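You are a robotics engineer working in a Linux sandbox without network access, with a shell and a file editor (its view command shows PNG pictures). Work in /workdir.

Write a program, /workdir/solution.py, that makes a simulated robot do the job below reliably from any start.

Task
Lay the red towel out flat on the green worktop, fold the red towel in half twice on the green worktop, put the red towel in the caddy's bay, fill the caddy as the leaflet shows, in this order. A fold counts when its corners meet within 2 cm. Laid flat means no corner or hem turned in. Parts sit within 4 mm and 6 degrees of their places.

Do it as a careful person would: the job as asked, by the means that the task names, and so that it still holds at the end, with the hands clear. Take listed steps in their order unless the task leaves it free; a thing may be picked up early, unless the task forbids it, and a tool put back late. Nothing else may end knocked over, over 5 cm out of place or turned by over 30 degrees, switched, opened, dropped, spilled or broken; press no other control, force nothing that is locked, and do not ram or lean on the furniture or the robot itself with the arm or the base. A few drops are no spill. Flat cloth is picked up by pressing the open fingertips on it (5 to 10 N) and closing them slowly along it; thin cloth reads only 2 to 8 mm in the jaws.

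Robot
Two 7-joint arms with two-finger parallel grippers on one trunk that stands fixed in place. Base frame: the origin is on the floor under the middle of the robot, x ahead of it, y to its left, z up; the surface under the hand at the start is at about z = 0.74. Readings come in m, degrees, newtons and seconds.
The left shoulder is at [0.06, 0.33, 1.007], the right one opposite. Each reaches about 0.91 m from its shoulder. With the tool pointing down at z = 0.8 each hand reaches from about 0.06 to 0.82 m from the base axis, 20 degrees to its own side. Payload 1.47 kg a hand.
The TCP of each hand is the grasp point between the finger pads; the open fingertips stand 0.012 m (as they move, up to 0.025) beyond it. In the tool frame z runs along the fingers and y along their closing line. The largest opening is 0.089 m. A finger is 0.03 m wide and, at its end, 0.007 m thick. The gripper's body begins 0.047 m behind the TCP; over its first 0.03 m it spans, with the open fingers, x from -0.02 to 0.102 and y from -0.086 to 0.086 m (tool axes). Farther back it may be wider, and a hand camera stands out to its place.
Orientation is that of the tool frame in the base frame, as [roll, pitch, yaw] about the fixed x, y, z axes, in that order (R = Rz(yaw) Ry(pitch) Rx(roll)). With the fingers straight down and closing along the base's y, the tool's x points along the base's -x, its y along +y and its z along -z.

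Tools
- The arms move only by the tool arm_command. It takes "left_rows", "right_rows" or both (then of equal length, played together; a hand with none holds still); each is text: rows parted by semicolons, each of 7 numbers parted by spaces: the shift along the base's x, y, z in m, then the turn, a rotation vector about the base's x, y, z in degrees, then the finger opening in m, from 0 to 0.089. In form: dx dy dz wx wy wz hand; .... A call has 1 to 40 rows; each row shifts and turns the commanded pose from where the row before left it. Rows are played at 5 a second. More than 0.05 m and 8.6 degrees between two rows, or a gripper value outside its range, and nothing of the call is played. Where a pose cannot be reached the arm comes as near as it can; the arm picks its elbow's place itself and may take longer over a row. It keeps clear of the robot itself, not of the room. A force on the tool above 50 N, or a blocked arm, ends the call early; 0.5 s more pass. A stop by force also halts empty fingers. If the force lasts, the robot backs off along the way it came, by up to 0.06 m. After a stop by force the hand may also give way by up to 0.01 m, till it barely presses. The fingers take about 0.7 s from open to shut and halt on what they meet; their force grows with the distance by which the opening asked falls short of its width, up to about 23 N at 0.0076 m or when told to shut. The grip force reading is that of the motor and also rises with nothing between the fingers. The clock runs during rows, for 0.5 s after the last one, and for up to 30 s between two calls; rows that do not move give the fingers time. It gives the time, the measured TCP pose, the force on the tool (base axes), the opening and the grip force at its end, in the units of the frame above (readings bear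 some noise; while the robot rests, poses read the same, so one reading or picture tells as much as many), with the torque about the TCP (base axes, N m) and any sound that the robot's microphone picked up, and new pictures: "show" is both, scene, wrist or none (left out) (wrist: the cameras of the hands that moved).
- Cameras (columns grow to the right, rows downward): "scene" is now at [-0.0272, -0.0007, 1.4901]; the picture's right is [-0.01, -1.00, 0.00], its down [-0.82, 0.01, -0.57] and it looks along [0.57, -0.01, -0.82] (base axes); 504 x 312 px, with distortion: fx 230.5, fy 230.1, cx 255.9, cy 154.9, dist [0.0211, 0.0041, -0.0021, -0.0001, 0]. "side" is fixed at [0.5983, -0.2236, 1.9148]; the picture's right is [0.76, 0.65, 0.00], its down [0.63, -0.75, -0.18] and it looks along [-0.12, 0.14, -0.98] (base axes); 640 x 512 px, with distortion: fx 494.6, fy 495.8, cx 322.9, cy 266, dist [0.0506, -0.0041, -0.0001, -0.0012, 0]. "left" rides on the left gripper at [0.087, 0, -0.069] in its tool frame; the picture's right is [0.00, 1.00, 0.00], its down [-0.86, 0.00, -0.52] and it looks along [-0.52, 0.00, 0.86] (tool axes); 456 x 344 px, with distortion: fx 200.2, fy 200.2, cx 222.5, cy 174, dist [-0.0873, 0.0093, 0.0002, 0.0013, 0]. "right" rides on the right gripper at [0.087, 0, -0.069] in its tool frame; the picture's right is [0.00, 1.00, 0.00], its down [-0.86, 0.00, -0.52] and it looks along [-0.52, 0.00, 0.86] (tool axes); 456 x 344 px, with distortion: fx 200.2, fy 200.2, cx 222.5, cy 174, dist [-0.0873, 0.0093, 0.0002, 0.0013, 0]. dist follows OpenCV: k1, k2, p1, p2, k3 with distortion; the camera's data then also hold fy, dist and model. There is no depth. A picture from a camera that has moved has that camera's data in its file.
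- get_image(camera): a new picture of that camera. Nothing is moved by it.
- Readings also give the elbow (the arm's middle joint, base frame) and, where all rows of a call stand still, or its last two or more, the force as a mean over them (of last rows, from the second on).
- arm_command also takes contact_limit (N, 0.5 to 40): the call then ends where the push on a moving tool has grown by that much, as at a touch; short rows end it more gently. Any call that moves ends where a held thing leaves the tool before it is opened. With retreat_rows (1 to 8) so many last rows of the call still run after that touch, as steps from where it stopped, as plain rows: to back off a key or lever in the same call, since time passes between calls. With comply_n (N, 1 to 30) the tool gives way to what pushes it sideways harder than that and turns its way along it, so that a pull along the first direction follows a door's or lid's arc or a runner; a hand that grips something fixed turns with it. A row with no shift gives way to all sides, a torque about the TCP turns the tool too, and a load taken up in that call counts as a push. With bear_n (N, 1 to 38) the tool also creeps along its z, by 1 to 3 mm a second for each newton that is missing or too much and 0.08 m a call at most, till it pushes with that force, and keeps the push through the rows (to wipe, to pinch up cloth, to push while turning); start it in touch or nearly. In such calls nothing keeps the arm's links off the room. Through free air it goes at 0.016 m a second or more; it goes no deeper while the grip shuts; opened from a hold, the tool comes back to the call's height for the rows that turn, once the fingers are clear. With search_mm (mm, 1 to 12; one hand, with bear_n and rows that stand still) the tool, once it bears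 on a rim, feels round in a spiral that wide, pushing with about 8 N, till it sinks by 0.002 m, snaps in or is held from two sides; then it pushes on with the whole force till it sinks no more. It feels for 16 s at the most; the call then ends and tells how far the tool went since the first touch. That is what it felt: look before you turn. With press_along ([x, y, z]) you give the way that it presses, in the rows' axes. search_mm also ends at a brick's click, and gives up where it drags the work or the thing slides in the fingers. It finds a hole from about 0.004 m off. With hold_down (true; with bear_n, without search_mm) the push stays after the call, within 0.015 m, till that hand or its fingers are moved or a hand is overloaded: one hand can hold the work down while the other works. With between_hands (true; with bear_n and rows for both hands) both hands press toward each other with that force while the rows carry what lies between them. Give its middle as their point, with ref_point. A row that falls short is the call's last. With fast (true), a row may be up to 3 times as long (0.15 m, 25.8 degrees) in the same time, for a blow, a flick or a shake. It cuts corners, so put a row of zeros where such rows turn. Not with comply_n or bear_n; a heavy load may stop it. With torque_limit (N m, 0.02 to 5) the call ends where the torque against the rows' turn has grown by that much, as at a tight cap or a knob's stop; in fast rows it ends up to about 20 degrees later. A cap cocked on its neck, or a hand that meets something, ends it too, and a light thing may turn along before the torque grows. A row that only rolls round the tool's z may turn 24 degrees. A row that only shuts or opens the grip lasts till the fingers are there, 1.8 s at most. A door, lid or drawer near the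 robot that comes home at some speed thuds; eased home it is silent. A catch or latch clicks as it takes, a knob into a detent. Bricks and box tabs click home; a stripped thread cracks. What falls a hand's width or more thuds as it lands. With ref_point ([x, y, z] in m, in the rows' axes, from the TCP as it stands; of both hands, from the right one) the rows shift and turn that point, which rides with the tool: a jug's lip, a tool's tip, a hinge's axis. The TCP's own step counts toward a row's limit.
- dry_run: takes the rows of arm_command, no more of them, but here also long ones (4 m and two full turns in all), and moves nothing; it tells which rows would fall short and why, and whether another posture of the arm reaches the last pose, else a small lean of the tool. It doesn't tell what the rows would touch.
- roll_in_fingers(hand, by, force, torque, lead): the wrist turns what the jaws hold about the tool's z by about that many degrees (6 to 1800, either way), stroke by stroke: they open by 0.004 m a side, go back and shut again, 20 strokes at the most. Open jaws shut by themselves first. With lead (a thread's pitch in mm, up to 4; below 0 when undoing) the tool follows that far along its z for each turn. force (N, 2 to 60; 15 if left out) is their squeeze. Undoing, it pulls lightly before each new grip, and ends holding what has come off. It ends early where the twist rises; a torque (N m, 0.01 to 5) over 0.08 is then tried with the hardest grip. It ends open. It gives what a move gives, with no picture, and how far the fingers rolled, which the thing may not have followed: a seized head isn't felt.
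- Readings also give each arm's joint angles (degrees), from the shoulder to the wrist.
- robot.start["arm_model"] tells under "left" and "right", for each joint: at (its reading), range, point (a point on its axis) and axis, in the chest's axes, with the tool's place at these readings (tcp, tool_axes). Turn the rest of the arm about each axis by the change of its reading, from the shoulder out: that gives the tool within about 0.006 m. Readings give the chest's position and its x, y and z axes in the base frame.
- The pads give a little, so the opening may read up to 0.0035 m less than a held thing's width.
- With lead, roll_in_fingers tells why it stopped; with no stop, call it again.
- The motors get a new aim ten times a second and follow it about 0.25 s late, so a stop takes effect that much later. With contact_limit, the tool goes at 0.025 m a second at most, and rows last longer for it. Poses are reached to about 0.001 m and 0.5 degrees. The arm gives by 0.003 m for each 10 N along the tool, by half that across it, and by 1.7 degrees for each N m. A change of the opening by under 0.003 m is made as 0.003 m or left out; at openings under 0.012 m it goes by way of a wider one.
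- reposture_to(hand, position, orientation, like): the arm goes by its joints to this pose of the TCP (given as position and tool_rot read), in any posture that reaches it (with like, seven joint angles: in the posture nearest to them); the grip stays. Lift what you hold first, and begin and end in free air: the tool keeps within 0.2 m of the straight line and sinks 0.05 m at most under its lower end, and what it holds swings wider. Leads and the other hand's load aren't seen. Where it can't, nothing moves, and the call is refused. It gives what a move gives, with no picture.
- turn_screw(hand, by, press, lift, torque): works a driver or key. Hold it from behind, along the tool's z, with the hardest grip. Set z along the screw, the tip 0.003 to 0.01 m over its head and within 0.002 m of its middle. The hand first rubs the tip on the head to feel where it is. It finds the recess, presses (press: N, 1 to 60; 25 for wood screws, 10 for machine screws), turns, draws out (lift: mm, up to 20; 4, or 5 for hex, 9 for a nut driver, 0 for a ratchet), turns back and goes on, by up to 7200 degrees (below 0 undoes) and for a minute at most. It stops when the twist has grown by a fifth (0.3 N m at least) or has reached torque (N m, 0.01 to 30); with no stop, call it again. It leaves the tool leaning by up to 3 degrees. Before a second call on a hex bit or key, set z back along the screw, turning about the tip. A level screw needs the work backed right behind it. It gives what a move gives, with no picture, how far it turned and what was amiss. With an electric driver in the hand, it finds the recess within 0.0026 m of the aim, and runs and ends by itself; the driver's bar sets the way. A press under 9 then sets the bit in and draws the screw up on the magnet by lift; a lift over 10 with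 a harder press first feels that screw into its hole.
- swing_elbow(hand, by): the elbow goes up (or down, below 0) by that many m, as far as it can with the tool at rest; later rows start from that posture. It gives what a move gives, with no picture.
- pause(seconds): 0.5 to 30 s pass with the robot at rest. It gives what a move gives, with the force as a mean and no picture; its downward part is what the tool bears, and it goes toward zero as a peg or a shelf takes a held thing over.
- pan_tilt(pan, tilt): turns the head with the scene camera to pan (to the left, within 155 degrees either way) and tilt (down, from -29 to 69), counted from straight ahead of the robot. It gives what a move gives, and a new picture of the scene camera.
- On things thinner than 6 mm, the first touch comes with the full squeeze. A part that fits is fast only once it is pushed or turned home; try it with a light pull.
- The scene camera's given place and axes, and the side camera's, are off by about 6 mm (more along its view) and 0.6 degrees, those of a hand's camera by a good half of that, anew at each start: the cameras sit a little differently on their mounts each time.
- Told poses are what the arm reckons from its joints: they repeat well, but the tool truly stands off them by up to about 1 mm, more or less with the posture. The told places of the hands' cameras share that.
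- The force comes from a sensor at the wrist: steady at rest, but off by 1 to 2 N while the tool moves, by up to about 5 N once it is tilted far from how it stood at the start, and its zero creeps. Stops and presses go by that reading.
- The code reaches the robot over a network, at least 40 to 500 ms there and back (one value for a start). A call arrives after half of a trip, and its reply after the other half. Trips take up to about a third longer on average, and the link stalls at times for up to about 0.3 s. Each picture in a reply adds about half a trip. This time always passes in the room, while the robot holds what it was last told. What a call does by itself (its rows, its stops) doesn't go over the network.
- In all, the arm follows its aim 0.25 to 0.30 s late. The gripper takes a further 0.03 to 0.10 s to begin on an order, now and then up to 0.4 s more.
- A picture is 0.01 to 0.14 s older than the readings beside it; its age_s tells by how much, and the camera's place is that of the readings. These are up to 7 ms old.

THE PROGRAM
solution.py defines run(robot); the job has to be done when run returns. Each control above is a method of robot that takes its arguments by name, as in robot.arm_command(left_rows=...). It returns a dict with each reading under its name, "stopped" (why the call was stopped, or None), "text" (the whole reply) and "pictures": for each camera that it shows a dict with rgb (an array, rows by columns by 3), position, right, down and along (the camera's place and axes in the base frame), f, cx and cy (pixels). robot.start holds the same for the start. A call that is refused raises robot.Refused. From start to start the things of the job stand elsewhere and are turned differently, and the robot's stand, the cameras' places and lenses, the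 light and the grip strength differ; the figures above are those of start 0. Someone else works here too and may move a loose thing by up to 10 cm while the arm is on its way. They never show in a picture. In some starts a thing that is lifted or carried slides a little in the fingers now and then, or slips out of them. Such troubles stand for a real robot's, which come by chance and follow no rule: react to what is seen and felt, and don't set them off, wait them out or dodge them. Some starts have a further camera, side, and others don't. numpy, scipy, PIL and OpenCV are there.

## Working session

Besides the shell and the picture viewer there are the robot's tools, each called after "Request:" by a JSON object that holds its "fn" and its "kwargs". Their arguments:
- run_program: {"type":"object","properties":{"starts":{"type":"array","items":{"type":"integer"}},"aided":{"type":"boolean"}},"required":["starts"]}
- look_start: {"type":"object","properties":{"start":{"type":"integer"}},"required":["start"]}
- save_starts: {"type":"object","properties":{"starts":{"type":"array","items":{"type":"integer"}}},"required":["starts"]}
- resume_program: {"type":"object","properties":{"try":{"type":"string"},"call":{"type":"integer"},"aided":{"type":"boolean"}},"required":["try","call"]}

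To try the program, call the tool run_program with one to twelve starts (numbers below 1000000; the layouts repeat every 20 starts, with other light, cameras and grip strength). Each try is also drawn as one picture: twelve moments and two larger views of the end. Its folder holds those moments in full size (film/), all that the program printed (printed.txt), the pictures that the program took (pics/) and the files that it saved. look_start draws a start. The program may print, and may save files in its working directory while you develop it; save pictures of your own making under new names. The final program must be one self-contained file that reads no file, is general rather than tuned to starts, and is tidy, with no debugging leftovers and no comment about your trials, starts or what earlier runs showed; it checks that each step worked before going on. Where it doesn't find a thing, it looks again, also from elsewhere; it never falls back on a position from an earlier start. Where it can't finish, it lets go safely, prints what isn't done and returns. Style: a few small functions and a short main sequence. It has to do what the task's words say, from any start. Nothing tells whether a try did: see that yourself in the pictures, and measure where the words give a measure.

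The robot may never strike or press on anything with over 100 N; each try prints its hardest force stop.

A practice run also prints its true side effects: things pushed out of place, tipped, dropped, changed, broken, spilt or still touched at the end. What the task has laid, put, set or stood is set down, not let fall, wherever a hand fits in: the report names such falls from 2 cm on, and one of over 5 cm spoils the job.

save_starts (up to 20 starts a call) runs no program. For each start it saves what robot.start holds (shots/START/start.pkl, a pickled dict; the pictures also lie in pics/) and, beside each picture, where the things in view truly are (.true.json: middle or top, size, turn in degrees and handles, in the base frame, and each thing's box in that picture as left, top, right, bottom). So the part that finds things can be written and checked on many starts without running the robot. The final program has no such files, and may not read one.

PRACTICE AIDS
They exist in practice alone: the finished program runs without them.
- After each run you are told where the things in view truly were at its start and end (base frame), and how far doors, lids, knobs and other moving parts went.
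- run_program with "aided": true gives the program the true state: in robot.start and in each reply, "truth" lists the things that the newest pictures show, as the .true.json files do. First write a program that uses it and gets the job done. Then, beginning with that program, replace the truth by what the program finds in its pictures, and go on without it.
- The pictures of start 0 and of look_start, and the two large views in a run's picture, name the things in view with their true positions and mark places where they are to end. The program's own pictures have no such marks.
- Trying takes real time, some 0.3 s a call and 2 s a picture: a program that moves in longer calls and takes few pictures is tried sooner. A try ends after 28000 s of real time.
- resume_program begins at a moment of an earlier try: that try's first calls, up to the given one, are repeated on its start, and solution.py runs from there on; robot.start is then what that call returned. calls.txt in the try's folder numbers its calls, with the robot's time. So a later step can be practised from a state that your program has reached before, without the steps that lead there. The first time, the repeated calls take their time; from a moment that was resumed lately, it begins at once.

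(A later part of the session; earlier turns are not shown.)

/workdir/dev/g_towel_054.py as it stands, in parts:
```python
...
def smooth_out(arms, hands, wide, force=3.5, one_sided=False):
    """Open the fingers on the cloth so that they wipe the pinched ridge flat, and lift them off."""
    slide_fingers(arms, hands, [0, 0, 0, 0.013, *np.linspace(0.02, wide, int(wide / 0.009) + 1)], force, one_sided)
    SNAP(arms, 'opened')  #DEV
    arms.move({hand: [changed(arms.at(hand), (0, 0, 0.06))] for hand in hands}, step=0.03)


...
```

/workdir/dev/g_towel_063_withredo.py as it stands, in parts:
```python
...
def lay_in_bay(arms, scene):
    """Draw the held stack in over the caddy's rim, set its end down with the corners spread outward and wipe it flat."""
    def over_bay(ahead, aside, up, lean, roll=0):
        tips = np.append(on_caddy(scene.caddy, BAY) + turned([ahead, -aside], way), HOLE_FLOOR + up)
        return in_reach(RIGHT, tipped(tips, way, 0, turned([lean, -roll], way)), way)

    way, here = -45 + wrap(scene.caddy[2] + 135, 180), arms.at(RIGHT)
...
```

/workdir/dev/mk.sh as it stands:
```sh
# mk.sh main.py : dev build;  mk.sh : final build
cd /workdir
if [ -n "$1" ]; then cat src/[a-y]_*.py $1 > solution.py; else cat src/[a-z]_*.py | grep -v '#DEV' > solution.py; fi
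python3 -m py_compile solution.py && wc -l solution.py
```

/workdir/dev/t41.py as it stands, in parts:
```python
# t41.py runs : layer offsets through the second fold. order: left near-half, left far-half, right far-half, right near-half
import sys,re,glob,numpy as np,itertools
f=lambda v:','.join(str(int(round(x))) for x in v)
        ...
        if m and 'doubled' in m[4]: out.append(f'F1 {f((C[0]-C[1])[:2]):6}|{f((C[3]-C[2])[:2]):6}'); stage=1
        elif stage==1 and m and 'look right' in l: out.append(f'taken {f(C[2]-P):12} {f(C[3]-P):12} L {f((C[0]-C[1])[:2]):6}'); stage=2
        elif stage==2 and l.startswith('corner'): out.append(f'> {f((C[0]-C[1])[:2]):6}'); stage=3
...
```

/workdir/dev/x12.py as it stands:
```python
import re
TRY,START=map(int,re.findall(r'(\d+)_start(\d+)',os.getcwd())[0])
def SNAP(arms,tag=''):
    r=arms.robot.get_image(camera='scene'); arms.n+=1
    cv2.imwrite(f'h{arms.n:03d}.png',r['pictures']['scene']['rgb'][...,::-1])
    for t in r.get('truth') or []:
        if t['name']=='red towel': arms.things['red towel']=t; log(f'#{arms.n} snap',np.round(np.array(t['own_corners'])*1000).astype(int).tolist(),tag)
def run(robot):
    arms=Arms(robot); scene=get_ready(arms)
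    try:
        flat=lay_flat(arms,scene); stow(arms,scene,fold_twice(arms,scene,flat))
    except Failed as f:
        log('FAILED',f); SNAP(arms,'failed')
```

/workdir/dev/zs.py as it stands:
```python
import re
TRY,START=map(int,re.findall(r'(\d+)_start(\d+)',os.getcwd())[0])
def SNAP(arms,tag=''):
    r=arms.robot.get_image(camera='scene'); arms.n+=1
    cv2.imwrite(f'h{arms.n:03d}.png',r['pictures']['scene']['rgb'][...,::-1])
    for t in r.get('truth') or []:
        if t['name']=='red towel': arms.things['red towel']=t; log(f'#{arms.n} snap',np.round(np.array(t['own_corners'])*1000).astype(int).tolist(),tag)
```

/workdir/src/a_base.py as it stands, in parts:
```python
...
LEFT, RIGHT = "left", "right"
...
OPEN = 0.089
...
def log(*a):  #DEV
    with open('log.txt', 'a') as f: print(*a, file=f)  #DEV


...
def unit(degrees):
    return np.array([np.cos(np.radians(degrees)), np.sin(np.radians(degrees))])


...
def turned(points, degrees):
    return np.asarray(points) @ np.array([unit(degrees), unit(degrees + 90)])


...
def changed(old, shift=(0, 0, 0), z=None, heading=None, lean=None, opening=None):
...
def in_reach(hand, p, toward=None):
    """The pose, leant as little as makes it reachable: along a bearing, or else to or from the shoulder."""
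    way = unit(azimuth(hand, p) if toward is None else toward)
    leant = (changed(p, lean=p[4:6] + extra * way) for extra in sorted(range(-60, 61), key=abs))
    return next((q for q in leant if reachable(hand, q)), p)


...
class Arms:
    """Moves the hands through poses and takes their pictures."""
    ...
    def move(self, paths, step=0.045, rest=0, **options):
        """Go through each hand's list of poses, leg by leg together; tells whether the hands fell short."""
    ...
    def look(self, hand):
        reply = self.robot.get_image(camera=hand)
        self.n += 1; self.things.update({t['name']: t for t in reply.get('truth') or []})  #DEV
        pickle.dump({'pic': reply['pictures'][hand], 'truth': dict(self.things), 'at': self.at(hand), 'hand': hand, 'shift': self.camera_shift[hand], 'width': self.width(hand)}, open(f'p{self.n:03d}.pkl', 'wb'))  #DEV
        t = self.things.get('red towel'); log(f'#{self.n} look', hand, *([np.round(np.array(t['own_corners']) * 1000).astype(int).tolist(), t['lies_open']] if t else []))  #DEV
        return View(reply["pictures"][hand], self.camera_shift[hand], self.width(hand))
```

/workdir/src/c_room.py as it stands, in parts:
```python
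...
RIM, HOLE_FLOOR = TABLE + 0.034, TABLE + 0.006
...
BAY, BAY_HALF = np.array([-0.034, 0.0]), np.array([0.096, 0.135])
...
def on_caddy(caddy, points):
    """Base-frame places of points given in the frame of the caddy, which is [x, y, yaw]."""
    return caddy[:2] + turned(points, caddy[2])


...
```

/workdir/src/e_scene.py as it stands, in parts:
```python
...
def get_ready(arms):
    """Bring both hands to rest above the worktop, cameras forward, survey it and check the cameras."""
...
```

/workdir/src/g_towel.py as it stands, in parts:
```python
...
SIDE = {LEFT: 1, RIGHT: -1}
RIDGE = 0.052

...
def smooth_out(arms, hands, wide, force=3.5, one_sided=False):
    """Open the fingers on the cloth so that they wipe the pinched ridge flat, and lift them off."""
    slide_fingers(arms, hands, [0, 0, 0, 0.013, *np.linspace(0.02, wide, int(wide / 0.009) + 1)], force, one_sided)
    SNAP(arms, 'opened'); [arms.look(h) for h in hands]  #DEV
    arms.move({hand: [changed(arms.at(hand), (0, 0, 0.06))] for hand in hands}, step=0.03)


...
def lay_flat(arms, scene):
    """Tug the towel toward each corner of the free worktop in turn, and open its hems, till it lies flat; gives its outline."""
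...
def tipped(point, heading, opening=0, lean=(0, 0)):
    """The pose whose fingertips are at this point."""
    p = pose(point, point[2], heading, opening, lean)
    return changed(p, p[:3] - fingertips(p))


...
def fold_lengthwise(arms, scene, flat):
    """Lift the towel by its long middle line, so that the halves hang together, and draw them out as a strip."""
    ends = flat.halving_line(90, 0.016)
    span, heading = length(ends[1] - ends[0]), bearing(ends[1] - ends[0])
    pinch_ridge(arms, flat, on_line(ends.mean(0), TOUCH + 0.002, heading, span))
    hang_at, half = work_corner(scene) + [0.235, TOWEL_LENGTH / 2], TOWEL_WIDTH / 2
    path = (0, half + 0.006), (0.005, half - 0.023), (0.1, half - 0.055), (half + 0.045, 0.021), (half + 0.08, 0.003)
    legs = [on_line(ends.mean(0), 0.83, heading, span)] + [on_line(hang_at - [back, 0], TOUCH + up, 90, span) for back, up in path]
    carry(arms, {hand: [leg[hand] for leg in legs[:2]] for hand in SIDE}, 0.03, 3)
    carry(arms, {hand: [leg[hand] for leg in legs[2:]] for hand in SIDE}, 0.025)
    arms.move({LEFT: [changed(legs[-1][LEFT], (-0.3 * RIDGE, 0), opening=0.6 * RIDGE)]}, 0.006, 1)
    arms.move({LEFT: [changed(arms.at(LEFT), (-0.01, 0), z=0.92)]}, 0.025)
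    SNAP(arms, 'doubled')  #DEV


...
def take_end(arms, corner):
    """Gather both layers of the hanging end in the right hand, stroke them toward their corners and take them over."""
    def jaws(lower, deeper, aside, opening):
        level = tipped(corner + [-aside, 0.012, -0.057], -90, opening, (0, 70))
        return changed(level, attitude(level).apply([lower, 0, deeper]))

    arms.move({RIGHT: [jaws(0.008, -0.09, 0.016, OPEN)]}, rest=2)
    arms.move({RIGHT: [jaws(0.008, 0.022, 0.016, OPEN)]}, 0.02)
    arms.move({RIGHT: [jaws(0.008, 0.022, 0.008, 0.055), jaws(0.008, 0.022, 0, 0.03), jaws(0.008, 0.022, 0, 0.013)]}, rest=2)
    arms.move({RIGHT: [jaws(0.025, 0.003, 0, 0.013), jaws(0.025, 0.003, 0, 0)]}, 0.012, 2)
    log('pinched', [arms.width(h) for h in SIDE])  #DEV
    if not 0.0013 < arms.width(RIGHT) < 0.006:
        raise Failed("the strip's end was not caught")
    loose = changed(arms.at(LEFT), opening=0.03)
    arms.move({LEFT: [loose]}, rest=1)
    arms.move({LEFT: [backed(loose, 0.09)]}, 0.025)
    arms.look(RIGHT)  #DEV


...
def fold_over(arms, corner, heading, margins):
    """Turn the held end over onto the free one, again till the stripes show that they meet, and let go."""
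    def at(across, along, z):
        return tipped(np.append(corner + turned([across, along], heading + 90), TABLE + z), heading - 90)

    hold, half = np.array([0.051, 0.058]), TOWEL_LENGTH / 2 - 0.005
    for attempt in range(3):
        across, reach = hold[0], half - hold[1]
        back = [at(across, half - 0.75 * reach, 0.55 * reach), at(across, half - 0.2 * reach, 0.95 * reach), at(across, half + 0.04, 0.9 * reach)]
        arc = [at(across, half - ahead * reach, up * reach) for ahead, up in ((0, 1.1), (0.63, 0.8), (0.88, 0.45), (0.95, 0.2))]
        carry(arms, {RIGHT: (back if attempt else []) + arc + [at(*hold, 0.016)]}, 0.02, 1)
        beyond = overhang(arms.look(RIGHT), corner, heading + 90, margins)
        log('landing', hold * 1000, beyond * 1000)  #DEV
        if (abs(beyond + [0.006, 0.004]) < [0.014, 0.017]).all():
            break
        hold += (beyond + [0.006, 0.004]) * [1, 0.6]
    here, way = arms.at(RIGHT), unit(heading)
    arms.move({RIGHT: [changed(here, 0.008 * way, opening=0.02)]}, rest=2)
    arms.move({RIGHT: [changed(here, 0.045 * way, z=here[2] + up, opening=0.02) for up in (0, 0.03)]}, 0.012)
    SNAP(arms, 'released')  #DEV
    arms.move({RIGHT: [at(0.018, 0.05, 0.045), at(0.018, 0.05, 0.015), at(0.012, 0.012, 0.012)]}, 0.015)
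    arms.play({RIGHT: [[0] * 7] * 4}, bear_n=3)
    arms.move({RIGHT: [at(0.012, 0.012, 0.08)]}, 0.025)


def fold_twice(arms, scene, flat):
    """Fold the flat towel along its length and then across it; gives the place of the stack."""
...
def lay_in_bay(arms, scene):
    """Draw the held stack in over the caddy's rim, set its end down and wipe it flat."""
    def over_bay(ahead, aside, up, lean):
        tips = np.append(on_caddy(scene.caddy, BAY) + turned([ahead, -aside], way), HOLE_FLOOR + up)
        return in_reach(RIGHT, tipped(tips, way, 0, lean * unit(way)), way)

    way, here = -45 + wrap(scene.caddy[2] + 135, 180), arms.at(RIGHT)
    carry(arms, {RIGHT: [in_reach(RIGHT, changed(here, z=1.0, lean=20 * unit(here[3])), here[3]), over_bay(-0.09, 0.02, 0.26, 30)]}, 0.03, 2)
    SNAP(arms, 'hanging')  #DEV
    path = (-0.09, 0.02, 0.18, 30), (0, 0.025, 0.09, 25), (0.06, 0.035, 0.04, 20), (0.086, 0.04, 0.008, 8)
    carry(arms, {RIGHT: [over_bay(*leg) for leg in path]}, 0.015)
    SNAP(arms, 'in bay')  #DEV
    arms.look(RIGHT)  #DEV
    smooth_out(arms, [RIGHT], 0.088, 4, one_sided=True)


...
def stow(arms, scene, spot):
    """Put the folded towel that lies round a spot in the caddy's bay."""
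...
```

View /workdir/view/a.png

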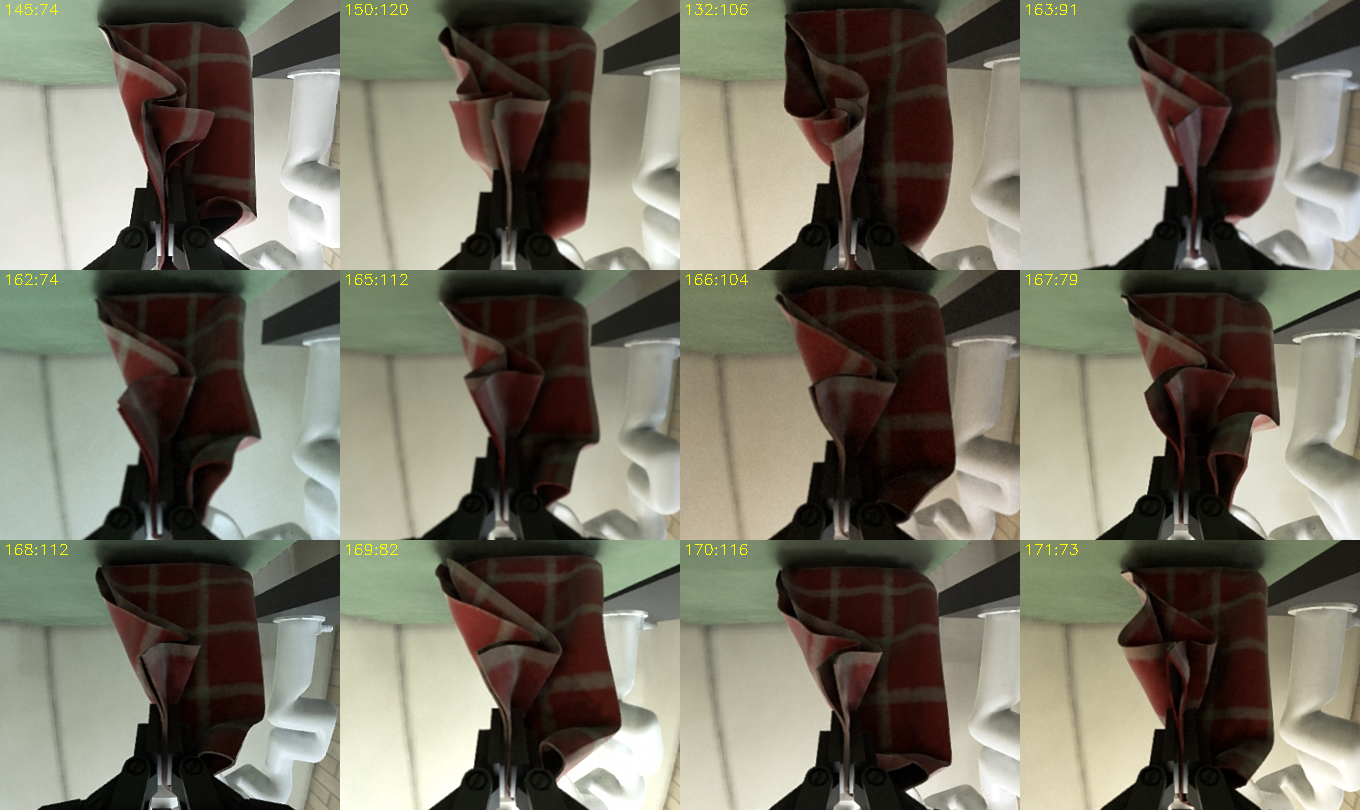

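```bash
cd /workdir; python3 - <<'P'
s=open('src/g_towel.py').read()
def rep(a,b):
    global s
    assert s.count(a)==1,a
    s=s.replace(a,b)
rep("RIDGE = 0.052","RIDGE = 0.043")
rep("changed(legs[-1][LEFT], (-0.3 * RIDGE, 0), opening=0.6 * RIDGE)","changed(legs[-1][LEFT], (-0.016, 0), opening=0.031)")
rep("""    arms.move({RIGHT: [jaws(0.008, -0.09, 0.016, OPEN)]}, rest=2)
    arms.move({RIGHT: [jaws(0.008, 0.022, 0.016, OPEN)]}, 0.02)
""","""    arms.move({RIGHT: [jaws(0.008, -0.09, 0.016, OPEN)]}, rest=2)
    log('take0'); arms.look(RIGHT)  #DEV
    arms.move({RIGHT: [jaws(0.008, 0.022, 0.016, OPEN)]}, 0.02)
    log('take1'); arms.look(RIGHT)  #DEV
""")
rep("""    arms.move({RIGHT: [jaws(0.025, 0.003, 0, 0.013), jaws(0.025, 0.003, 0, 0)]}, 0.012, 2)
""","""    log('take2'); arms.look(RIGHT)  #DEV
    arms.move({RIGHT: [jaws(0.025, 0.003, 0, 0.013)]}, 0.012)
    arms.move({RIGHT: [jaws(0.025, 0.003, 0, 0.013), jaws(0.025, 0.003, 0, 0)]}, 0.012, 2)
""")
rep("np.array([0.051, 0.058])","np.array([0.052, 0.06])")
rep("""    def over_bay(ahead, aside, up, lean):
        tips = np.append(on_caddy(scene.caddy, BAY) + turned([ahead, -aside], way), HOLE_FLOOR + up)
        return in_reach(RIGHT, tipped(tips, way, 0, lean * unit(way)), way)
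""","""    def over_bay(ahead, aside, up, lean, roll=0):
        tips = np.append(on_caddy(scene.caddy, BAY) + turned([ahead, -aside], way), HOLE_FLOOR + up)
        return in_reach(RIGHT, tipped(tips, way, 0, turned([lean, -roll], way)), way)
""")
rep("""    path = (-0.09, 0.02, 0.18, 30), (0, 0.025, 0.09, 25), (0.06, 0.035, 0.04, 20), (0.086, 0.04, 0.008, 8)
""","""    path = (-0.09, 0.02, 0.18, 30), (0, 0.025, 0.09, 25, ROLL / 2), (0.06, 0.06, 0.04, 20, ROLL), (0.08, 0.058, 0.012, 8, ROLL), (0.08, 0.048, 0.007, 8)
""")
rep("""    arms.look(RIGHT)  #DEV
    smooth_out(arms, [RIGHT], 0.088, 4, one_sided=True)""","""    smooth_out(arms, [RIGHT], 0.068, 4, one_sided=True)""")
rep("""    SNAP(arms, 'opened'); [arms.look(h) for h in hands]  #DEV""","""    SNAP(arms, 'opened')  #DEV""")
open('src/g_towel.py','w').write(s)
P
cat > dev/m9.py <<'P'
ROLL=(0,25)[START%2]
log('variant',ROLL)
def run(robot):
    arms=Arms(robot); scene=get_ready(arms)
    try:
        flat=lay_flat(arms,scene); stow(arms,scene,fold_twice(arms,scene,flat))
    except Failed as f:
        log('FAILED',f); SNAP(arms,'failed')
P
python3 - <<'P'
s=open('/workdir/dev/t41.py').read()
s=s.replace("        elif stage==1 and m and 'look right' in l:","        elif l.startswith('take'): stage=10\n        elif stage==10 and m: out.append(f'[{f(C[2]-P)} {f(C[3]-P)}]') if 'v' in os.environ else 0; stage=1\n        elif stage==1 and m and 'look right' in l:").replace("import sys","import os,sys")
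open('/workdir/dev/t41.py','w').write(s)
P
cat dev/zs.py dev/m9.py > dev/x12.py; sh dev/mk.sh dev/x12.py
```

```text
1457 solution.py
```

Request:
{"fn": "run_program", "kwargs": {"starts": [173,174,175,176,177,178,179,181,182,183,184,185], "aided": true}}

```text
start 173: the program ran to its end; ended at 319 s after 138 calls; force stops 0; side effects: none; picture: runs/065_start173/film.png
truly, at the start (base frame, m): red towel middle [0.636, 0.329, 0.757], its own corners [[0.572, 0.376, 0.741], [0.568, 0.236, 0.741], [0.712, 0.212, 0.741], [0.807, 0.415, 0.741]], 35% lying open; green worktop top [0.66, -0.05, 0.74], turned 90.0 degrees; caddy's bay top [0.568, -0.23, 0.746], turned -97.0 degrees; barbecue caddy middle [0.564, -0.264, 0.757], turned -97.0 degrees; ketchup bottle middle [0.502, -0.673, 0.818], turned -18.0 degrees; mustard bottle middle [0.444, -0.602, 0.818], turned -175.0 degrees; salt pot middle [0.656, -0.513, 0.781], turned -95.0 degrees; pepper pot middle [0.431, -0.472, 0.781], turned -17.0 degrees
truly, at the end (base frame, m): red towel middle [0.567, -0.231, 0.751], its own corners [[0.662, -0.292, 0.749], [0.662, -0.286, 0.748], [0.684, -0.282, 0.747], [0.681, -0.279, 0.747]], 26% lying open; green worktop top [0.66, -0.05, 0.74], turned 90.0 degrees; caddy's bay top [0.568, -0.23, 0.746], turned -97.0 degrees; barbecue caddy middle [0.564, -0.264, 0.757], turned -97.0 degrees; ketchup bottle middle [0.502, -0.673, 0.818], turned -18.0 degrees; mustard bottle middle [0.444, -0.602, 0.818], turned -175.0 degrees; salt pot middle [0.656, -0.513, 0.781], turned -95.0 degrees; pepper pot middle [0.431, -0.472, 0.781], turned -17.0 degrees; leaflet middle [0.834, -0.39, 0.873], turned -90.0 degrees

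start 174: the program ran to its end; ended at 303 s after 123 calls; force stops 0; side effects: none; picture: runs/065_start174/film.png
truly, at the start (base frame, m): red towel middle [0.505, 0.402, 0.757], its own corners [[0.456, 0.449, 0.741], [0.416, 0.357, 0.75], [0.579, 0.285, 0.741], [0.656, 0.476, 0.741]], 33% lying open; green worktop top [0.51, -0.05, 0.74], turned 90.0 degrees; caddy's bay top [0.404, -0.221, 0.746], turned -102.0 degrees; barbecue caddy middle [0.397, -0.254, 0.757], turned -102.0 degrees; ketchup bottle middle [0.288, -0.48, 0.818], turned -152.0 degrees; mustard bottle middle [0.402, -0.519, 0.818], turned -57.0 degrees; salt pot middle [0.321, -0.585, 0.781], turned -44.0 degrees; pepper pot middle [0.436, -0.624, 0.781], turned 158.0 degrees
truly, at the end (base frame, m): red towel middle [0.405, -0.221, 0.752], its own corners [[0.512, -0.269, 0.748], [0.503, -0.276, 0.747], [0.505, -0.28, 0.747], [0.511, -0.271, 0.748]], 25% lying open; green worktop top [0.51, -0.05, 0.74], turned 90.0 degrees; caddy's bay top [0.404, -0.221, 0.746], turned -102.0 degrees; barbecue caddy middle [0.397, -0.254, 0.757], turned -102.0 degrees; ketchup bottle middle [0.288, -0.48, 0.818], turned -152.0 degrees; mustard bottle middle [0.402, -0.519, 0.818], turned -57.0 degrees; salt pot middle [0.321, -0.585, 0.781], turned -44.0 degrees; pepper pot middle [0.436, -0.624, 0.781], turned 158.0 degrees; leaflet middle [0.682, -0.356, 0.873], turned -90.0 degrees

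start 175: the program ran to its end; ended at 277 s after 118 calls; force stops 0; side effects: none; picture: runs/065_start175/film.png
truly, at the start (base frame, m): red towel middle [0.66, 0.312, 0.757], its own corners [[0.624, 0.392, 0.741], [0.568, 0.256, 0.742], [0.686, 0.185, 0.741], [0.804, 0.343, 0.741]], 31% lying open; green worktop top [0.66, -0.1, 0.74], turned 90.0 degrees; caddy's bay top [0.542, -0.27, 0.746], turned -91.0 degrees; barbecue caddy middle [0.541, -0.304, 0.757], turned -91.0 degrees; ketchup bottle middle [0.502, -0.676, 0.818], turned -179.0 degrees; mustard bottle middle [0.548, -0.514, 0.818], turned -57.0 degrees; salt pot middle [0.648, -0.497, 0.781], turned -50.0 degrees; pepper pot middle [0.47, -0.562, 0.781], turned 12.0 degrees; leaflet middle [0.823, -0.41, 0.873], turned -89.0 degrees
truly, at the end (base frame, m): red towel middle [0.493, -0.213, 0.759], its own corners [[0.558, -0.094, 0.742], [0.554, -0.108, 0.741], [0.652, -0.314, 0.747], [0.594, -0.303, 0.749]], 33% lying open; green worktop top [0.66, -0.1, 0.74], turned 90.0 degrees; caddy's bay top [0.542, -0.27, 0.746], turned -91.0 degrees; barbecue caddy middle [0.541, -0.304, 0.757], turned -91.0 degrees; ketchup bottle middle [0.502, -0.676, 0.818], turned -179.0 degrees; mustard bottle middle [0.548, -0.514, 0.818], turned -57.0 degrees; salt pot middle [0.648, -0.497, 0.781], turned -50.0 degrees; pepper pot middle [0.47, -0.562, 0.781], turned 12.0 degrees; leaflet middle [0.823, -0.41, 0.873], turned -89.0 degrees

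start 176: the program ran to its end; ended at 245 s after 115 calls; force stops 0; side effects: none; picture: runs/065_start176/film.png
truly, at the start (base frame, m): red towel middle [0.639, 0.382, 0.758], its own corners [[0.587, 0.443, 0.741], [0.544, 0.331, 0.763], [0.663, 0.239, 0.741], [0.792, 0.43, 0.741]], 32% lying open; green worktop top [0.61, -0.05, 0.74], turned 90.0 degrees; caddy's bay top [0.514, -0.273, 0.746], turned -84.0 degrees; barbecue caddy middle [0.517, -0.306, 0.757], turned -84.0 degrees; ketchup bottle middle [0.494, -0.508, 0.818], turned -4.0 degrees; mustard bottle middle [0.413, -0.576, 0.818], turned 18.0 degrees; salt pot middle [0.559, -0.548, 0.781], turned 13.0 degrees; pepper pot middle [0.57, -0.628, 0.781], turned -60.0 degrees; leaflet middle [0.784, -0.39, 0.873], turned -90.0 degrees
truly, at the end (base frame, m): red towel middle [0.512, -0.275, 0.751], its own corners [[0.632, -0.307, 0.748], [0.623, -0.307, 0.747], [0.624, -0.306, 0.75], [0.628, -0.298, 0.751]], 26% lying open; green worktop top [0.61, -0.05, 0.74], turned 90.0 degrees; caddy's bay top [0.514, -0.273, 0.746], turned -84.0 degrees; barbecue caddy middle [0.517, -0.306, 0.757], turned -84.0 degrees; ketchup bottle middle [0.494, -0.508, 0.818], turned -4.0 degrees; mustard bottle middle [0.413, -0.576, 0.818], turned 18.0 degrees; salt pot middle [0.559, -0.548, 0.781], turned 13.0 degrees; pepper pot middle [0.57, -0.628, 0.781], turned -60.0 degrees; leaflet middle [0.784, -0.39, 0.873], turned -90.0 degrees

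start 177: the program ran to its end; ended at 373 s after 167 calls; force stops 0; side effects: none; picture: runs/065_start177/film.png
truly, at the start (base frame, m): red towel middle [0.529, 0.376, 0.759], its own corners [[0.499, 0.439, 0.741], [0.441, 0.332, 0.773], [0.554, 0.245, 0.741], [0.669, 0.412, 0.741]], 29% lying open; green worktop top [0.61, -0.05, 0.74], turned 90.0 degrees; caddy's bay top [0.503, -0.246, 0.746], turned -94.0 degrees; barbecue caddy middle [0.5, -0.28, 0.757], turned -94.0 degrees; ketchup bottle middle [0.553, -0.493, 0.818], turned -137.0 degrees; mustard bottle middle [0.378, -0.523, 0.818], turned -136.0 degrees; salt pot middle [0.608, -0.574, 0.781], turned -27.0 degrees; pepper pot middle [0.529, -0.592, 0.781], turned 21.0 degrees; leaflet middle [0.779, -0.423, 0.873], turned -90.0 degrees
truly, at the end (base frame, m): red towel middle [0.507, -0.263, 0.754], its own corners [[0.61, -0.291, 0.752], [0.603, -0.286, 0.75], [0.605, -0.296, 0.749], [0.606, -0.293, 0.754]], 23% lying open; green worktop top [0.61, -0.05, 0.74], turned 90.0 degrees; caddy's bay top [0.503, -0.246, 0.746], turned -94.0 degrees; barbecue caddy middle [0.5, -0.28, 0.757], turned -94.0 degrees; ketchup bottle middle [0.553, -0.493, 0.818], turned -137.0 degrees; mustard bottle middle [0.378, -0.523, 0.818], turned -136.0 degrees; salt pot middle [0.608, -0.574, 0.781], turned -27.0 degrees; pepper pot middle [0.529, -0.592, 0.781], turned 21.0 degrees; leaflet middle [0.779, -0.423, 0.873], turned -90.0 degrees

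start 178: the program ran to its end; ended at 477 s after 207 calls; force stops 0; side effects: none; picture: runs/065_start178/film.png
truly, at the start (base frame, m): red towel middle [0.547, 0.271, 0.758], its own corners [[0.525, 0.339, 0.741], [0.443, 0.228, 0.743], [0.547, 0.119, 0.741], [0.706, 0.265, 0.741]], 32% lying open; green worktop top [0.56, -0.1, 0.74], turned 90.0 degrees; caddy's bay top [0.508, -0.367, 0.746], turned 177.0 degrees; barbecue caddy middle [0.474, -0.365, 0.757], turned 177.0 degrees; ketchup bottle middle [0.533, -0.56, 0.818], turned -79.0 degrees; mustard bottle middle [0.473, -0.696, 0.818], turned 105.0 degrees; salt pot middle [0.468, -0.564, 0.781], turned 99.0 degrees; pepper pot middle [0.36, -0.676, 0.781], turned 166.0 degrees; leaflet middle [0.734, -0.44, 0.873], turned -90.0 degrees
truly, at the end (base frame, m): red towel middle [0.384, 0.012, 0.748], its own corners [[0.402, 0.13, 0.741], [0.413, 0.124, 0.741], [0.409, 0.124, 0.743], [0.404, 0.127, 0.742]], 25% lying open; green worktop top [0.56, -0.1, 0.74], turned 90.0 degrees; caddy's bay top [0.508, -0.367, 0.746], turned 177.0 degrees; barbecue caddy middle [0.474, -0.365, 0.757], turned 177.0 degrees; ketchup bottle middle [0.533, -0.56, 0.818], turned -79.0 degrees; mustard bottle middle [0.473, -0.696, 0.818], turned 105.0 degrees; salt pot middle [0.468, -0.564, 0.781], turned 99.0 degrees; pepper pot middle [0.36, -0.676, 0.781], turned 166.0 degrees

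start 179: the program ran to its end; ended at 343 s after 143 calls; force stops 0; side effects: none; picture: runs/065_start179/film.png
truly, at the start (base frame, m): red towel middle [0.614, 0.35, 0.757], its own corners [[0.556, 0.387, 0.741], [0.571, 0.247, 0.741], [0.704, 0.239, 0.741], [0.74, 0.451, 0.742]], 33% lying open; green worktop top [0.61, -0.05, 0.74], turned 90.0 degrees; caddy's bay top [0.495, -0.279, 0.746], turned -92.0 degrees; barbecue caddy middle [0.494, -0.313, 0.757], turned -92.0 degrees; ketchup bottle middle [0.427, -0.506, 0.818], turned 169.0 degrees; mustard bottle middle [0.44, -0.644, 0.818], turned -40.0 degrees; salt pot middle [0.579, -0.561, 0.781], turned -112.0 degrees; pepper pot middle [0.591, -0.628, 0.781], turned -107.0 degrees; leaflet middle [0.771, -0.353, 0.873], turned -92.0 degrees
truly, at the end (base frame, m): red towel middle [0.495, -0.299, 0.751], its own corners [[0.597, -0.345, 0.771], [0.598, -0.352, 0.753], [0.597, -0.358, 0.748], [0.592, -0.372, 0.747]], 26% lying open; green worktop top [0.61, -0.05, 0.74], turned 90.0 degrees; caddy's bay top [0.495, -0.279, 0.746], turned -92.0 degrees; barbecue caddy middle [0.494, -0.313, 0.757], turned -92.0 degrees; ketchup bottle middle [0.427, -0.506, 0.818], turned 169.0 degrees; mustard bottle middle [0.44, -0.644, 0.818], turned -40.0 degrees; salt pot middle [0.579, -0.561, 0.781], turned -112.0 degrees; pepper pot middle [0.591, -0.628, 0.781], turned -107.0 degrees; leaflet middle [0.771, -0.353, 0.873], turned -92.0 degrees

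start 181: the program ran to its end; ended at 543 s after 199 calls; force stops 0; side effects: none; picture: runs/065_start181/film.png
truly, at the start (base frame, m): red towel middle [0.628, 0.329, 0.759], its own corners [[0.579, 0.387, 0.741], [0.555, 0.257, 0.746], [0.681, 0.203, 0.741], [0.742, 0.36, 0.741]], 29% lying open; green worktop top [0.66, -0.05, 0.74], turned 90.0 degrees; caddy's bay top [0.537, -0.288, 0.746], turned -91.0 degrees; barbecue caddy middle [0.537, -0.322, 0.757], turned -91.0 degrees; ketchup bottle middle [0.461, -0.665, 0.818], turned 3.0 degrees; mustard bottle middle [0.409, -0.532, 0.818], turned -59.0 degrees; salt pot middle [0.645, -0.568, 0.781], turned 0.0 degrees; pepper pot middle [0.558, -0.551, 0.781], turned 126.0 degrees
truly, at the end (base frame, m): red towel middle [0.541, -0.311, 0.753], its own corners [[0.645, -0.346, 0.75], [0.635, -0.35, 0.747], [0.643, -0.353, 0.748], [0.644, -0.348, 0.756]], 24% lying open; green worktop top [0.66, -0.05, 0.74], turned 90.0 degrees; caddy's bay top [0.537, -0.288, 0.746], turned -91.0 degrees; barbecue caddy middle [0.537, -0.322, 0.757], turned -91.0 degrees; ketchup bottle middle [0.461, -0.665, 0.818], turned 3.0 degrees; mustard bottle middle [0.409, -0.532, 0.818], turned -59.0 degrees; salt pot middle [0.645, -0.568, 0.781], turned 0.0 degrees; pepper pot middle [0.558, -0.551, 0.781], turned 126.0 degrees; leaflet middle [0.824, -0.397, 0.873], turned -88.0 degrees

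start 182: the program ran to its end; ended at 308 s after 118 calls; force stops 0; side effects: none; picture: runs/065_start182/film.png
truly, at the start (base frame, m): red towel middle [0.57, 0.378, 0.758], its own corners [[0.543, 0.437, 0.741], [0.489, 0.319, 0.745], [0.586, 0.237, 0.741], [0.718, 0.403, 0.741]], 32% lying open; green worktop top [0.61, 0.0, 0.74], turned 90.0 degrees; caddy's bay top [0.507, -0.226, 0.746], turned -87.0 degrees; barbecue caddy middle [0.509, -0.26, 0.757], turned -87.0 degrees; ketchup bottle middle [0.487, -0.582, 0.818], turned -137.0 degrees; mustard bottle middle [0.615, -0.574, 0.818], turned 15.0 degrees; salt pot middle [0.402, -0.536, 0.781], turned 69.0 degrees; pepper pot middle [0.527, -0.498, 0.781], turned -164.0 degrees; leaflet middle [0.773, -0.336, 0.873], turned -90.0 degrees
truly, at the end (base frame, m): red towel middle [0.509, -0.23, 0.75], its own corners [[0.628, -0.265, 0.748], [0.622, -0.268, 0.747], [0.62, -0.275, 0.75], [0.627, -0.265, 0.75]], 26% lying open; green worktop top [0.61, 0.0, 0.74], turned 90.0 degrees; caddy's bay top [0.507, -0.226, 0.746], turned -87.0 degrees; barbecue caddy middle [0.509, -0.26, 0.757], turned -87.0 degrees; ketchup bottle middle [0.487, -0.582, 0.818], turned -137.0 degrees; mustard bottle middle [0.615, -0.574, 0.818], turned 15.0 degrees; salt pot middle [0.402, -0.536, 0.781], turned 69.0 degrees; pepper pot middle [0.527, -0.498, 0.781], turned -164.0 degrees; leaflet middle [0.773, -0.336, 0.873], turned -90.0 degrees

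start 183: the program ran to its end; ended at 285 s after 119 calls; force stops 0; side effects: none; picture: runs/065_start183/film.png
truly, at the start (base frame, m): red towel middle [0.557, 0.456, 0.757], its own corners [[0.528, 0.535, 0.741], [0.451, 0.417, 0.741], [0.555, 0.313, 0.741], [0.725, 0.423, 0.741]], 34% lying open; green worktop top [0.56, 0.0, 0.74], turned 90.0 degrees; caddy's bay top [0.465, -0.241, 0.746], turned -87.0 degrees; barbecue caddy middle [0.466, -0.275, 0.757], turned -87.0 degrees; ketchup bottle middle [0.433, -0.594, 0.818], turned 78.0 degrees; mustard bottle middle [0.336, -0.513, 0.818], turned -176.0 degrees; salt pot middle [0.457, -0.489, 0.781], turned -4.0 degrees; pepper pot middle [0.558, -0.584, 0.781], turned 102.0 degrees; leaflet middle [0.729, -0.355, 0.873], turned -89.0 degrees
truly, at the end (base frame, m): red towel middle [0.467, -0.244, 0.751], its own corners [[0.582, -0.271, 0.748], [0.579, -0.271, 0.747], [0.574, -0.262, 0.753], [0.576, -0.26, 0.752]], 25% lying open; green worktop top [0.56, 0.0, 0.74], turned 90.0 degrees; caddy's bay top [0.465, -0.241, 0.746], turned -87.0 degrees; barbecue caddy middle [0.466, -0.275, 0.757], turned -87.0 degrees; ketchup bottle middle [0.433, -0.594, 0.818], turned 78.0 degrees; mustard bottle middle [0.336, -0.513, 0.818], turned -176.0 degrees; salt pot middle [0.457, -0.489, 0.781], turned -4.0 degrees; pepper pot middle [0.558, -0.584, 0.781], turned 102.0 degrees; leaflet middle [0.729, -0.355, 0.873], turned -89.0 degrees

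start 184: the program ran to its end; ended at 228 s after 114 calls; force stops 0; side effects: none; picture: runs/065_start184/film.png
truly, at the start (base frame, m): red towel middle [0.388, 0.388, 0.757], its own corners [[0.362, 0.458, 0.741], [0.262, 0.346, 0.741], [0.398, 0.252, 0.741], [0.566, 0.396, 0.741]], 37% lying open; green worktop top [0.46, 0.0, 0.74], turned 90.0 degrees; caddy's bay top [0.352, -0.199, 0.746], turned -82.0 degrees; barbecue caddy middle [0.357, -0.233, 0.757], turned -82.0 degrees; ketchup bottle middle [0.324, -0.621, 0.818], turned 20.0 degrees; mustard bottle middle [0.445, -0.475, 0.818], turned 52.0 degrees; salt pot middle [0.445, -0.581, 0.781], turned 120.0 degrees; pepper pot middle [0.325, -0.516, 0.781], turned -9.0 degrees
truly, at the end (base frame, m): red towel middle [0.351, -0.205, 0.751], its own corners [[0.47, -0.229, 0.748], [0.463, -0.23, 0.747], [0.466, -0.235, 0.747], [0.468, -0.227, 0.751]], 25% lying open; green worktop top [0.46, 0.0, 0.74], turned 90.0 degrees; caddy's bay top [0.352, -0.199, 0.746], turned -82.0 degrees; barbecue caddy middle [0.357, -0.233, 0.757], turned -82.0 degrees; ketchup bottle middle [0.324, -0.621, 0.818], turned 20.0 degrees; mustard bottle middle [0.445, -0.475, 0.818], turned 52.0 degrees; salt pot middle [0.445, -0.581, 0.781], turned 120.0 degrees; pepper pot middle [0.325, -0.516, 0.781], turned -9.0 degrees; leaflet middle [0.634, -0.34, 0.873], turned -90.0 degrees

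start 185: the program ran to its end; ended at 340 s after 136 calls; force stops 0; side effects: none; picture: runs/065_start185/film.png
truly, at the start (base frame, m): red towel middle [0.605, 0.319, 0.757], its own corners [[0.588, 0.396, 0.741], [0.486, 0.282, 0.742], [0.6, 0.181, 0.741], [0.759, 0.324, 0.741]], 33% lying open; green worktop top [0.61, -0.05, 0.74], turned 90.0 degrees; caddy's bay top [0.512, -0.293, 0.746], turned -91.0 degrees; barbecue caddy middle [0.511, -0.327, 0.757], turned -91.0 degrees; ketchup bottle middle [0.63, -0.543, 0.818], turned -96.0 degrees; mustard bottle middle [0.473, -0.614, 0.818], turned 59.0 degrees; salt pot middle [0.566, -0.631, 0.781], turned 80.0 degrees; pepper pot middle [0.539, -0.516, 0.781], turned 92.0 degrees
truly, at the end (base frame, m): red towel middle [0.516, -0.293, 0.752], its own corners [[0.632, -0.333, 0.747], [0.628, -0.324, 0.747], [0.624, -0.341, 0.748], [0.63, -0.329, 0.751]], 25% lying open; green worktop top [0.61, -0.05, 0.74], turned 90.0 degrees; caddy's bay top [0.512, -0.293, 0.746], turned -91.0 degrees; barbecue caddy middle [0.511, -0.327, 0.757], turned -91.0 degrees; ketchup bottle middle [0.63, -0.543, 0.818], turned -96.0 degrees; mustard bottle middle [0.473, -0.614, 0.818], turned 59.0 degrees; salt pot middle [0.566, -0.631, 0.781], turned 80.0 degrees; pepper pot middle [0.539, -0.516, 0.781], turned 92.0 degrees; leaflet middle [0.784, -0.39, 0.873], turned -90.0 degrees
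```

```bash
cd /workdir; python3 dev/t28.py 65 | cut -c1-200; v=1 python3 dev/t41.py 65 | sed 's/  */ /g'; python3 dev/t42.py 65 65
```

```text
173 25 f12.7 scrape#32 f4.0 sk-12.2 sk-6.8 sk0.0 tugs3 shear1,-2 p32,24 F1 2,0|5,-1 p24,28 
   #104 corner 549,169,89 -5,11|3,-2 #107 [52,60]>-9,-2 rel27 
   #117 stack 157,224 -4,-1|4,-1 halves -3,19 MAX 23 p108 shu18 LB0.17 rai18 han22 in 21 ope27 REC bay 6294 0 #138 stowed MAX 24 | END MAX 24 
174 0 f5.6 sk9.5 sk6.8 tugs3 shear3,2 p25,25 F1 -3,-4|-5,-3 p25,27 
   #89 corner 415,192,90 -3,-4|6,-1 #92 [52,60]>-2,-4 rel9 
   #102 stack 153,226 -3,-4|7,-6 halves -2,0 MAX 9 p112 shu12 LB0.24 rai16 han15 in 15 ope15 bay 5853 0 #123 stowed MAX 13 | END MAX 13 
175 25 f3.0 sk5.4 tugs3 shear5,5 p31,24 F1 -5,-3|-6,-5 p24,24 
   #83 corner 545,115,91 -4,-2|4,-4 #86 [52,60]>-5,-1 rel10 
   #96 stack 156,224 -6,-2|2,-3 halves -5,-4 MAX 10 p112 shu13 LB0.16 rai18 han349 in 238 ope238 REC bay 6537 2108 #117 stowed MAX 239 #117 FAILED the towel did not come to lie in the bay fai239 | END
176 0 f3.2 sk1.0 tugs3 shear0,0 p23,23 F1 -4,-2|-5,-1 p23,23 
   #84 corner 493,124,90 -4,-2|3,-1 #87 [52,60]>-8,-2 rel23 
   #97 stack 156,223 -4,-2|5,-6 halves -4,-2 MAX 9 p112 shu9 LB0.07 rai19 han19 in 19 ope11 bay 5970 0 #115 stowed MAX 11 | END MAX 11 
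177 25 f24.5 scrape#46 f4.8 sk4.4 tugs6 shear5,7 p47,25 ope516 p43 ope515 p40 F1 -4,-2|-4,-6 p25,25 
   #134 corner 497,151,91 -5,-2|6,1 #137 [52,60]>-10,-3 rel6 
   #147 stack 154,224 -4,-2|3,-2 halves 0,-3 MAX 6 p108 shu5 LB0.03 rai7 han8 in 8 ope8 bay 5346 0 #167 stowed MAX 10 | END MAX 10 
178 0 f25.0 scrape#48 f5.5 sk2.5 tugs9 shear-1,-1 p48,24 ope507 p24 F1 9,-4|-4,-2 p24,28 REC 
   #177 corner 435,61,89 9,-5|4,-2 #181 [52,60]>-5,-4 rel16 
   #191 stack 158,229 9,-5|8,-5 halves -8,-3 MAX 17 p116 shu17 LB0.36 rai26 ope13 
   #206 stack 154,227 11,-6|5,-3 halves -1,-2 MAX 13 #206 FAILED the towel's end is out of shape fai13 | END MAX 13 
179 25 f37.7 scrape#41 f6.3 sk1.0 tugs5 shear6,1 p24,24 F1 3,2|3,1 p24,33 
   #108 corner 504,108,88 -9,8|3,1 #111 [52,60]>-8,-1 rel10 
   #121 stack 155,224 -6,5|4,1 halves 5,0 MAX 10 p112 shu13 LB0.21 rai18 han19 in 22 ope21 REC bay 6061 0 #143 stowed MAX 36 | END MAX 36 
181 25 f9.0 scrape#47 f50.9 scrape#84 f4.8 sk2.1 tugs9 shear-1,4 p35,25 F1 -3,-1|-4,-4 p25,25 
   #165 corner 552,87,89 -2,-1|5,0 #168 [52,60]>-6,-7 rel11 
   #178 stack 154,223 -3,0|8,-5 halves -2,-2 MAX 9 p107 shu8 LB0.06 rai16 han17 in 18 ope17 REC bay 5631 0 #199 stowed MAX 13 | END MAX 13 
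182 0 f5.6 sk-1.7 sk0.0 tugs4 shear3,-2 p24,32 F1 -2,-2|-2,-3 p24,28 
   #86 corner 504,160,89 -2,-2|6,0 #89 [52,60]>0,-6 rel11 
   #99 stack 154,223 -2,-2|10,-6 halves 0,-4 MAX 12 p112 shu9 LB0.0 rai9 han9 in 10 ope18 bay 6411 0 #118 stowed MAX 13 | END MAX 13 
183 25 f4.7 sk4.9 tugs3 shear1,5 p25,25 F1 -4,-1|-5,-4 p25,25 
   #84 corner 449,151,89 -5,-1|3,0 #87 [52,60]>-8,-3 rel12 
   #97 stack 158,227 -4,-1|3,-3 halves -8,0 MAX 12 p68 shu15 LB0.02 rai20 han22 in 19 ope13 REC bay 5907 0 #119 stowed MAX 13 | END MAX 13 
184 0 f4.8 sk16.4 sk10.8 sk4.5 tugs2 shear6,3 p25,25 F1 -3,-4|-7,-3 p25,32 
   #82 corner 415,199,90 -4,-3|1,0 #85 [52,60]>-3,-2 rel8 
   #95 stack 155,226 -3,-3|3,-3 halves -1,0 MAX 5 p112 shu8 LB0.05 rai8 han8 in 9 ope10 bay 6315 0 #114 stowed MAX 9 | END MAX 9 
185 25 f5.2 sk-0.8 sk1.9 tugs4 shear5,1 p23,27 F1 -4,-2|-2,-2 p23,23 
   #102 corner 504,91,90 -4,-2|5,1 #105 [52,60]>-5,-6 rel12 
   #115 stack 155,222 -5,-1|8,-3 halves -2,-2 MAX 10 p121 shu12 LB0.12 rai11 han16 in 19 ope17 REC bay 6193 0 #136 stowed MAX 17 | END MAX 17 
065 173 c3 sh 20,23 F1 -5,1 |-2,0 [32,71,-103 24,70,-104] [33,-34,-65 25,-35,-66] [12,-34,-63 2,-38,-64] taken 11,-12,-54 8,-15,-55 L -4,1 > -3,2 | stack 4,-1 3,-20 7,-19 23
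065 174 c1 sh -10,-11 F1 -3,-4 |-5,-3 [17,66,-101 7,64,-102] [19,-40,-62 8,-42,-63] [6,-39,-62 2,-42,-63] taken 12,-16,-52 10,-20,-53 L -2,-4 > -3,-4 | stack 3,4 -4,5 3,-1 9
065 175 c1 sh -1,-1 F1 -5,-3 |-6,-5 [30,76,-105 28,70,-101] [31,-30,-67 29,-36,-63] [15,-29,-66 13,-35,-62] taken 10,-8,-56 -4,-16,-54 L -5,-3 > -4,-2 | stack 6,2 -3,-1 -1,-4 10
065 176 c1 sh -12,-12 F1 -4,-2 |-5,-1 [24,68,-102 23,67,-101] [25,-38,-64 24,-39,-63] [11,-38,-63 10,-39,-62] taken 10,-13,-52 9,-15,-52 L -4,-2 > -4,-2 | stack 4,2 -5,2 0,-4 9
065 177 c1 sh -13,-12 F1 -4,-2 |-4,-6 [30,70,-102 30,65,-101] [30,-35,-64 30,-40,-63] [13,-35,-65 13,-40,-64] taken 11,-12,-53 10,-19,-53 L -4,-2 > -5,-2 | stack 4,2 1,-1 4,-3 6
065 178 c1 sh -5,-5 F1 9,-4 |-4,-2 [26,72,-102 24,71,-102] [26,-33,-62 24,-34,-62] [8,-33,-64 7,-34,-64] taken 4,-10,-54 3,-13,-55 L 9,-4 > 9,-5 | stack -9,5 -16,2 -8,-3 17
065 179 c3 sh -15,-10 F1 -3,-1 |-3,-2 [29,69,-102 9,67,-106] [28,-36,-63 7,-38,-67] [12,-36,-62 -5,-44,-63] taken 8,-13,-53 5,-18,-57 L -3,-1 > -3,-1 | stack 4,1 -6,3 0,-2 10
065 181 c1 sh -6,-1 F1 -3,-1 |-4,-4 [20,68,-101 20,62,-103] [20,-39,-62 20,-45,-64] [3,-37,-63 3,-43,-65] taken 7,-16,-53 5,-21,-55 L -3,-1 > -2,-1 | stack 3,0 -4,0 4,-5 9
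065 182 c1 sh 10,5 F1 -2,-2 |-2,-3 [23,63,-100 20,62,-102] [23,-43,-61 20,-44,-63] [7,-42,-62 4,-43,-63] taken 11,-19,-50 11,-21,-53 L -2,-1 > -2,-2 | stack 2,2 -4,0 6,-6 12
065 183 c1 sh -13,-9 F1 -4,-1 |-5,-4 [26,71,-101 26,69,-99] [27,-35,-63 27,-37,-61] [10,-35,-62 10,-36,-61] taken -1,-12,-53 -4,-16,-52 L -4,-1 > -5,-1 | stack 4,1 -8,2 -5,-1 12
065 184 c1 sh 5,2 F1 -3,-4 |-7,-3 [24,69,-106 21,65,-100] [23,-37,-69 21,-41,-63] [8,-36,-68 8,-39,-62] taken 11,-15,-58 10,-20,-53 L -3,-4 > -4,-3 | stack 3,3 -1,3 2,0 5
065 185 c1 sh 28,24 F1 -4,-2 |-2,-2 [23,66,-100 22,62,-100] [21,-40,-63 20,-44,-63] [10,-40,-62 9,-43,-62] taken 14,-17,-49 13,-21,-51 L -4,-2 > -4,-2 | stack 5,1 -4,0 4,-3 10
065_start177 left 47 [19.    0.99 14.5   0.93]
065_start178 left 48 [13.5   0.82 16.5   0.92]
065_start177 left 47 [19.    0.99 14.5   0.93]
065_start178 left 48 [13.5   0.82 16.5   0.92]
48 [27.71 17.98  0.97 15.73  0.96] [6.75 1.32 0.03 0.9  0.02]
```

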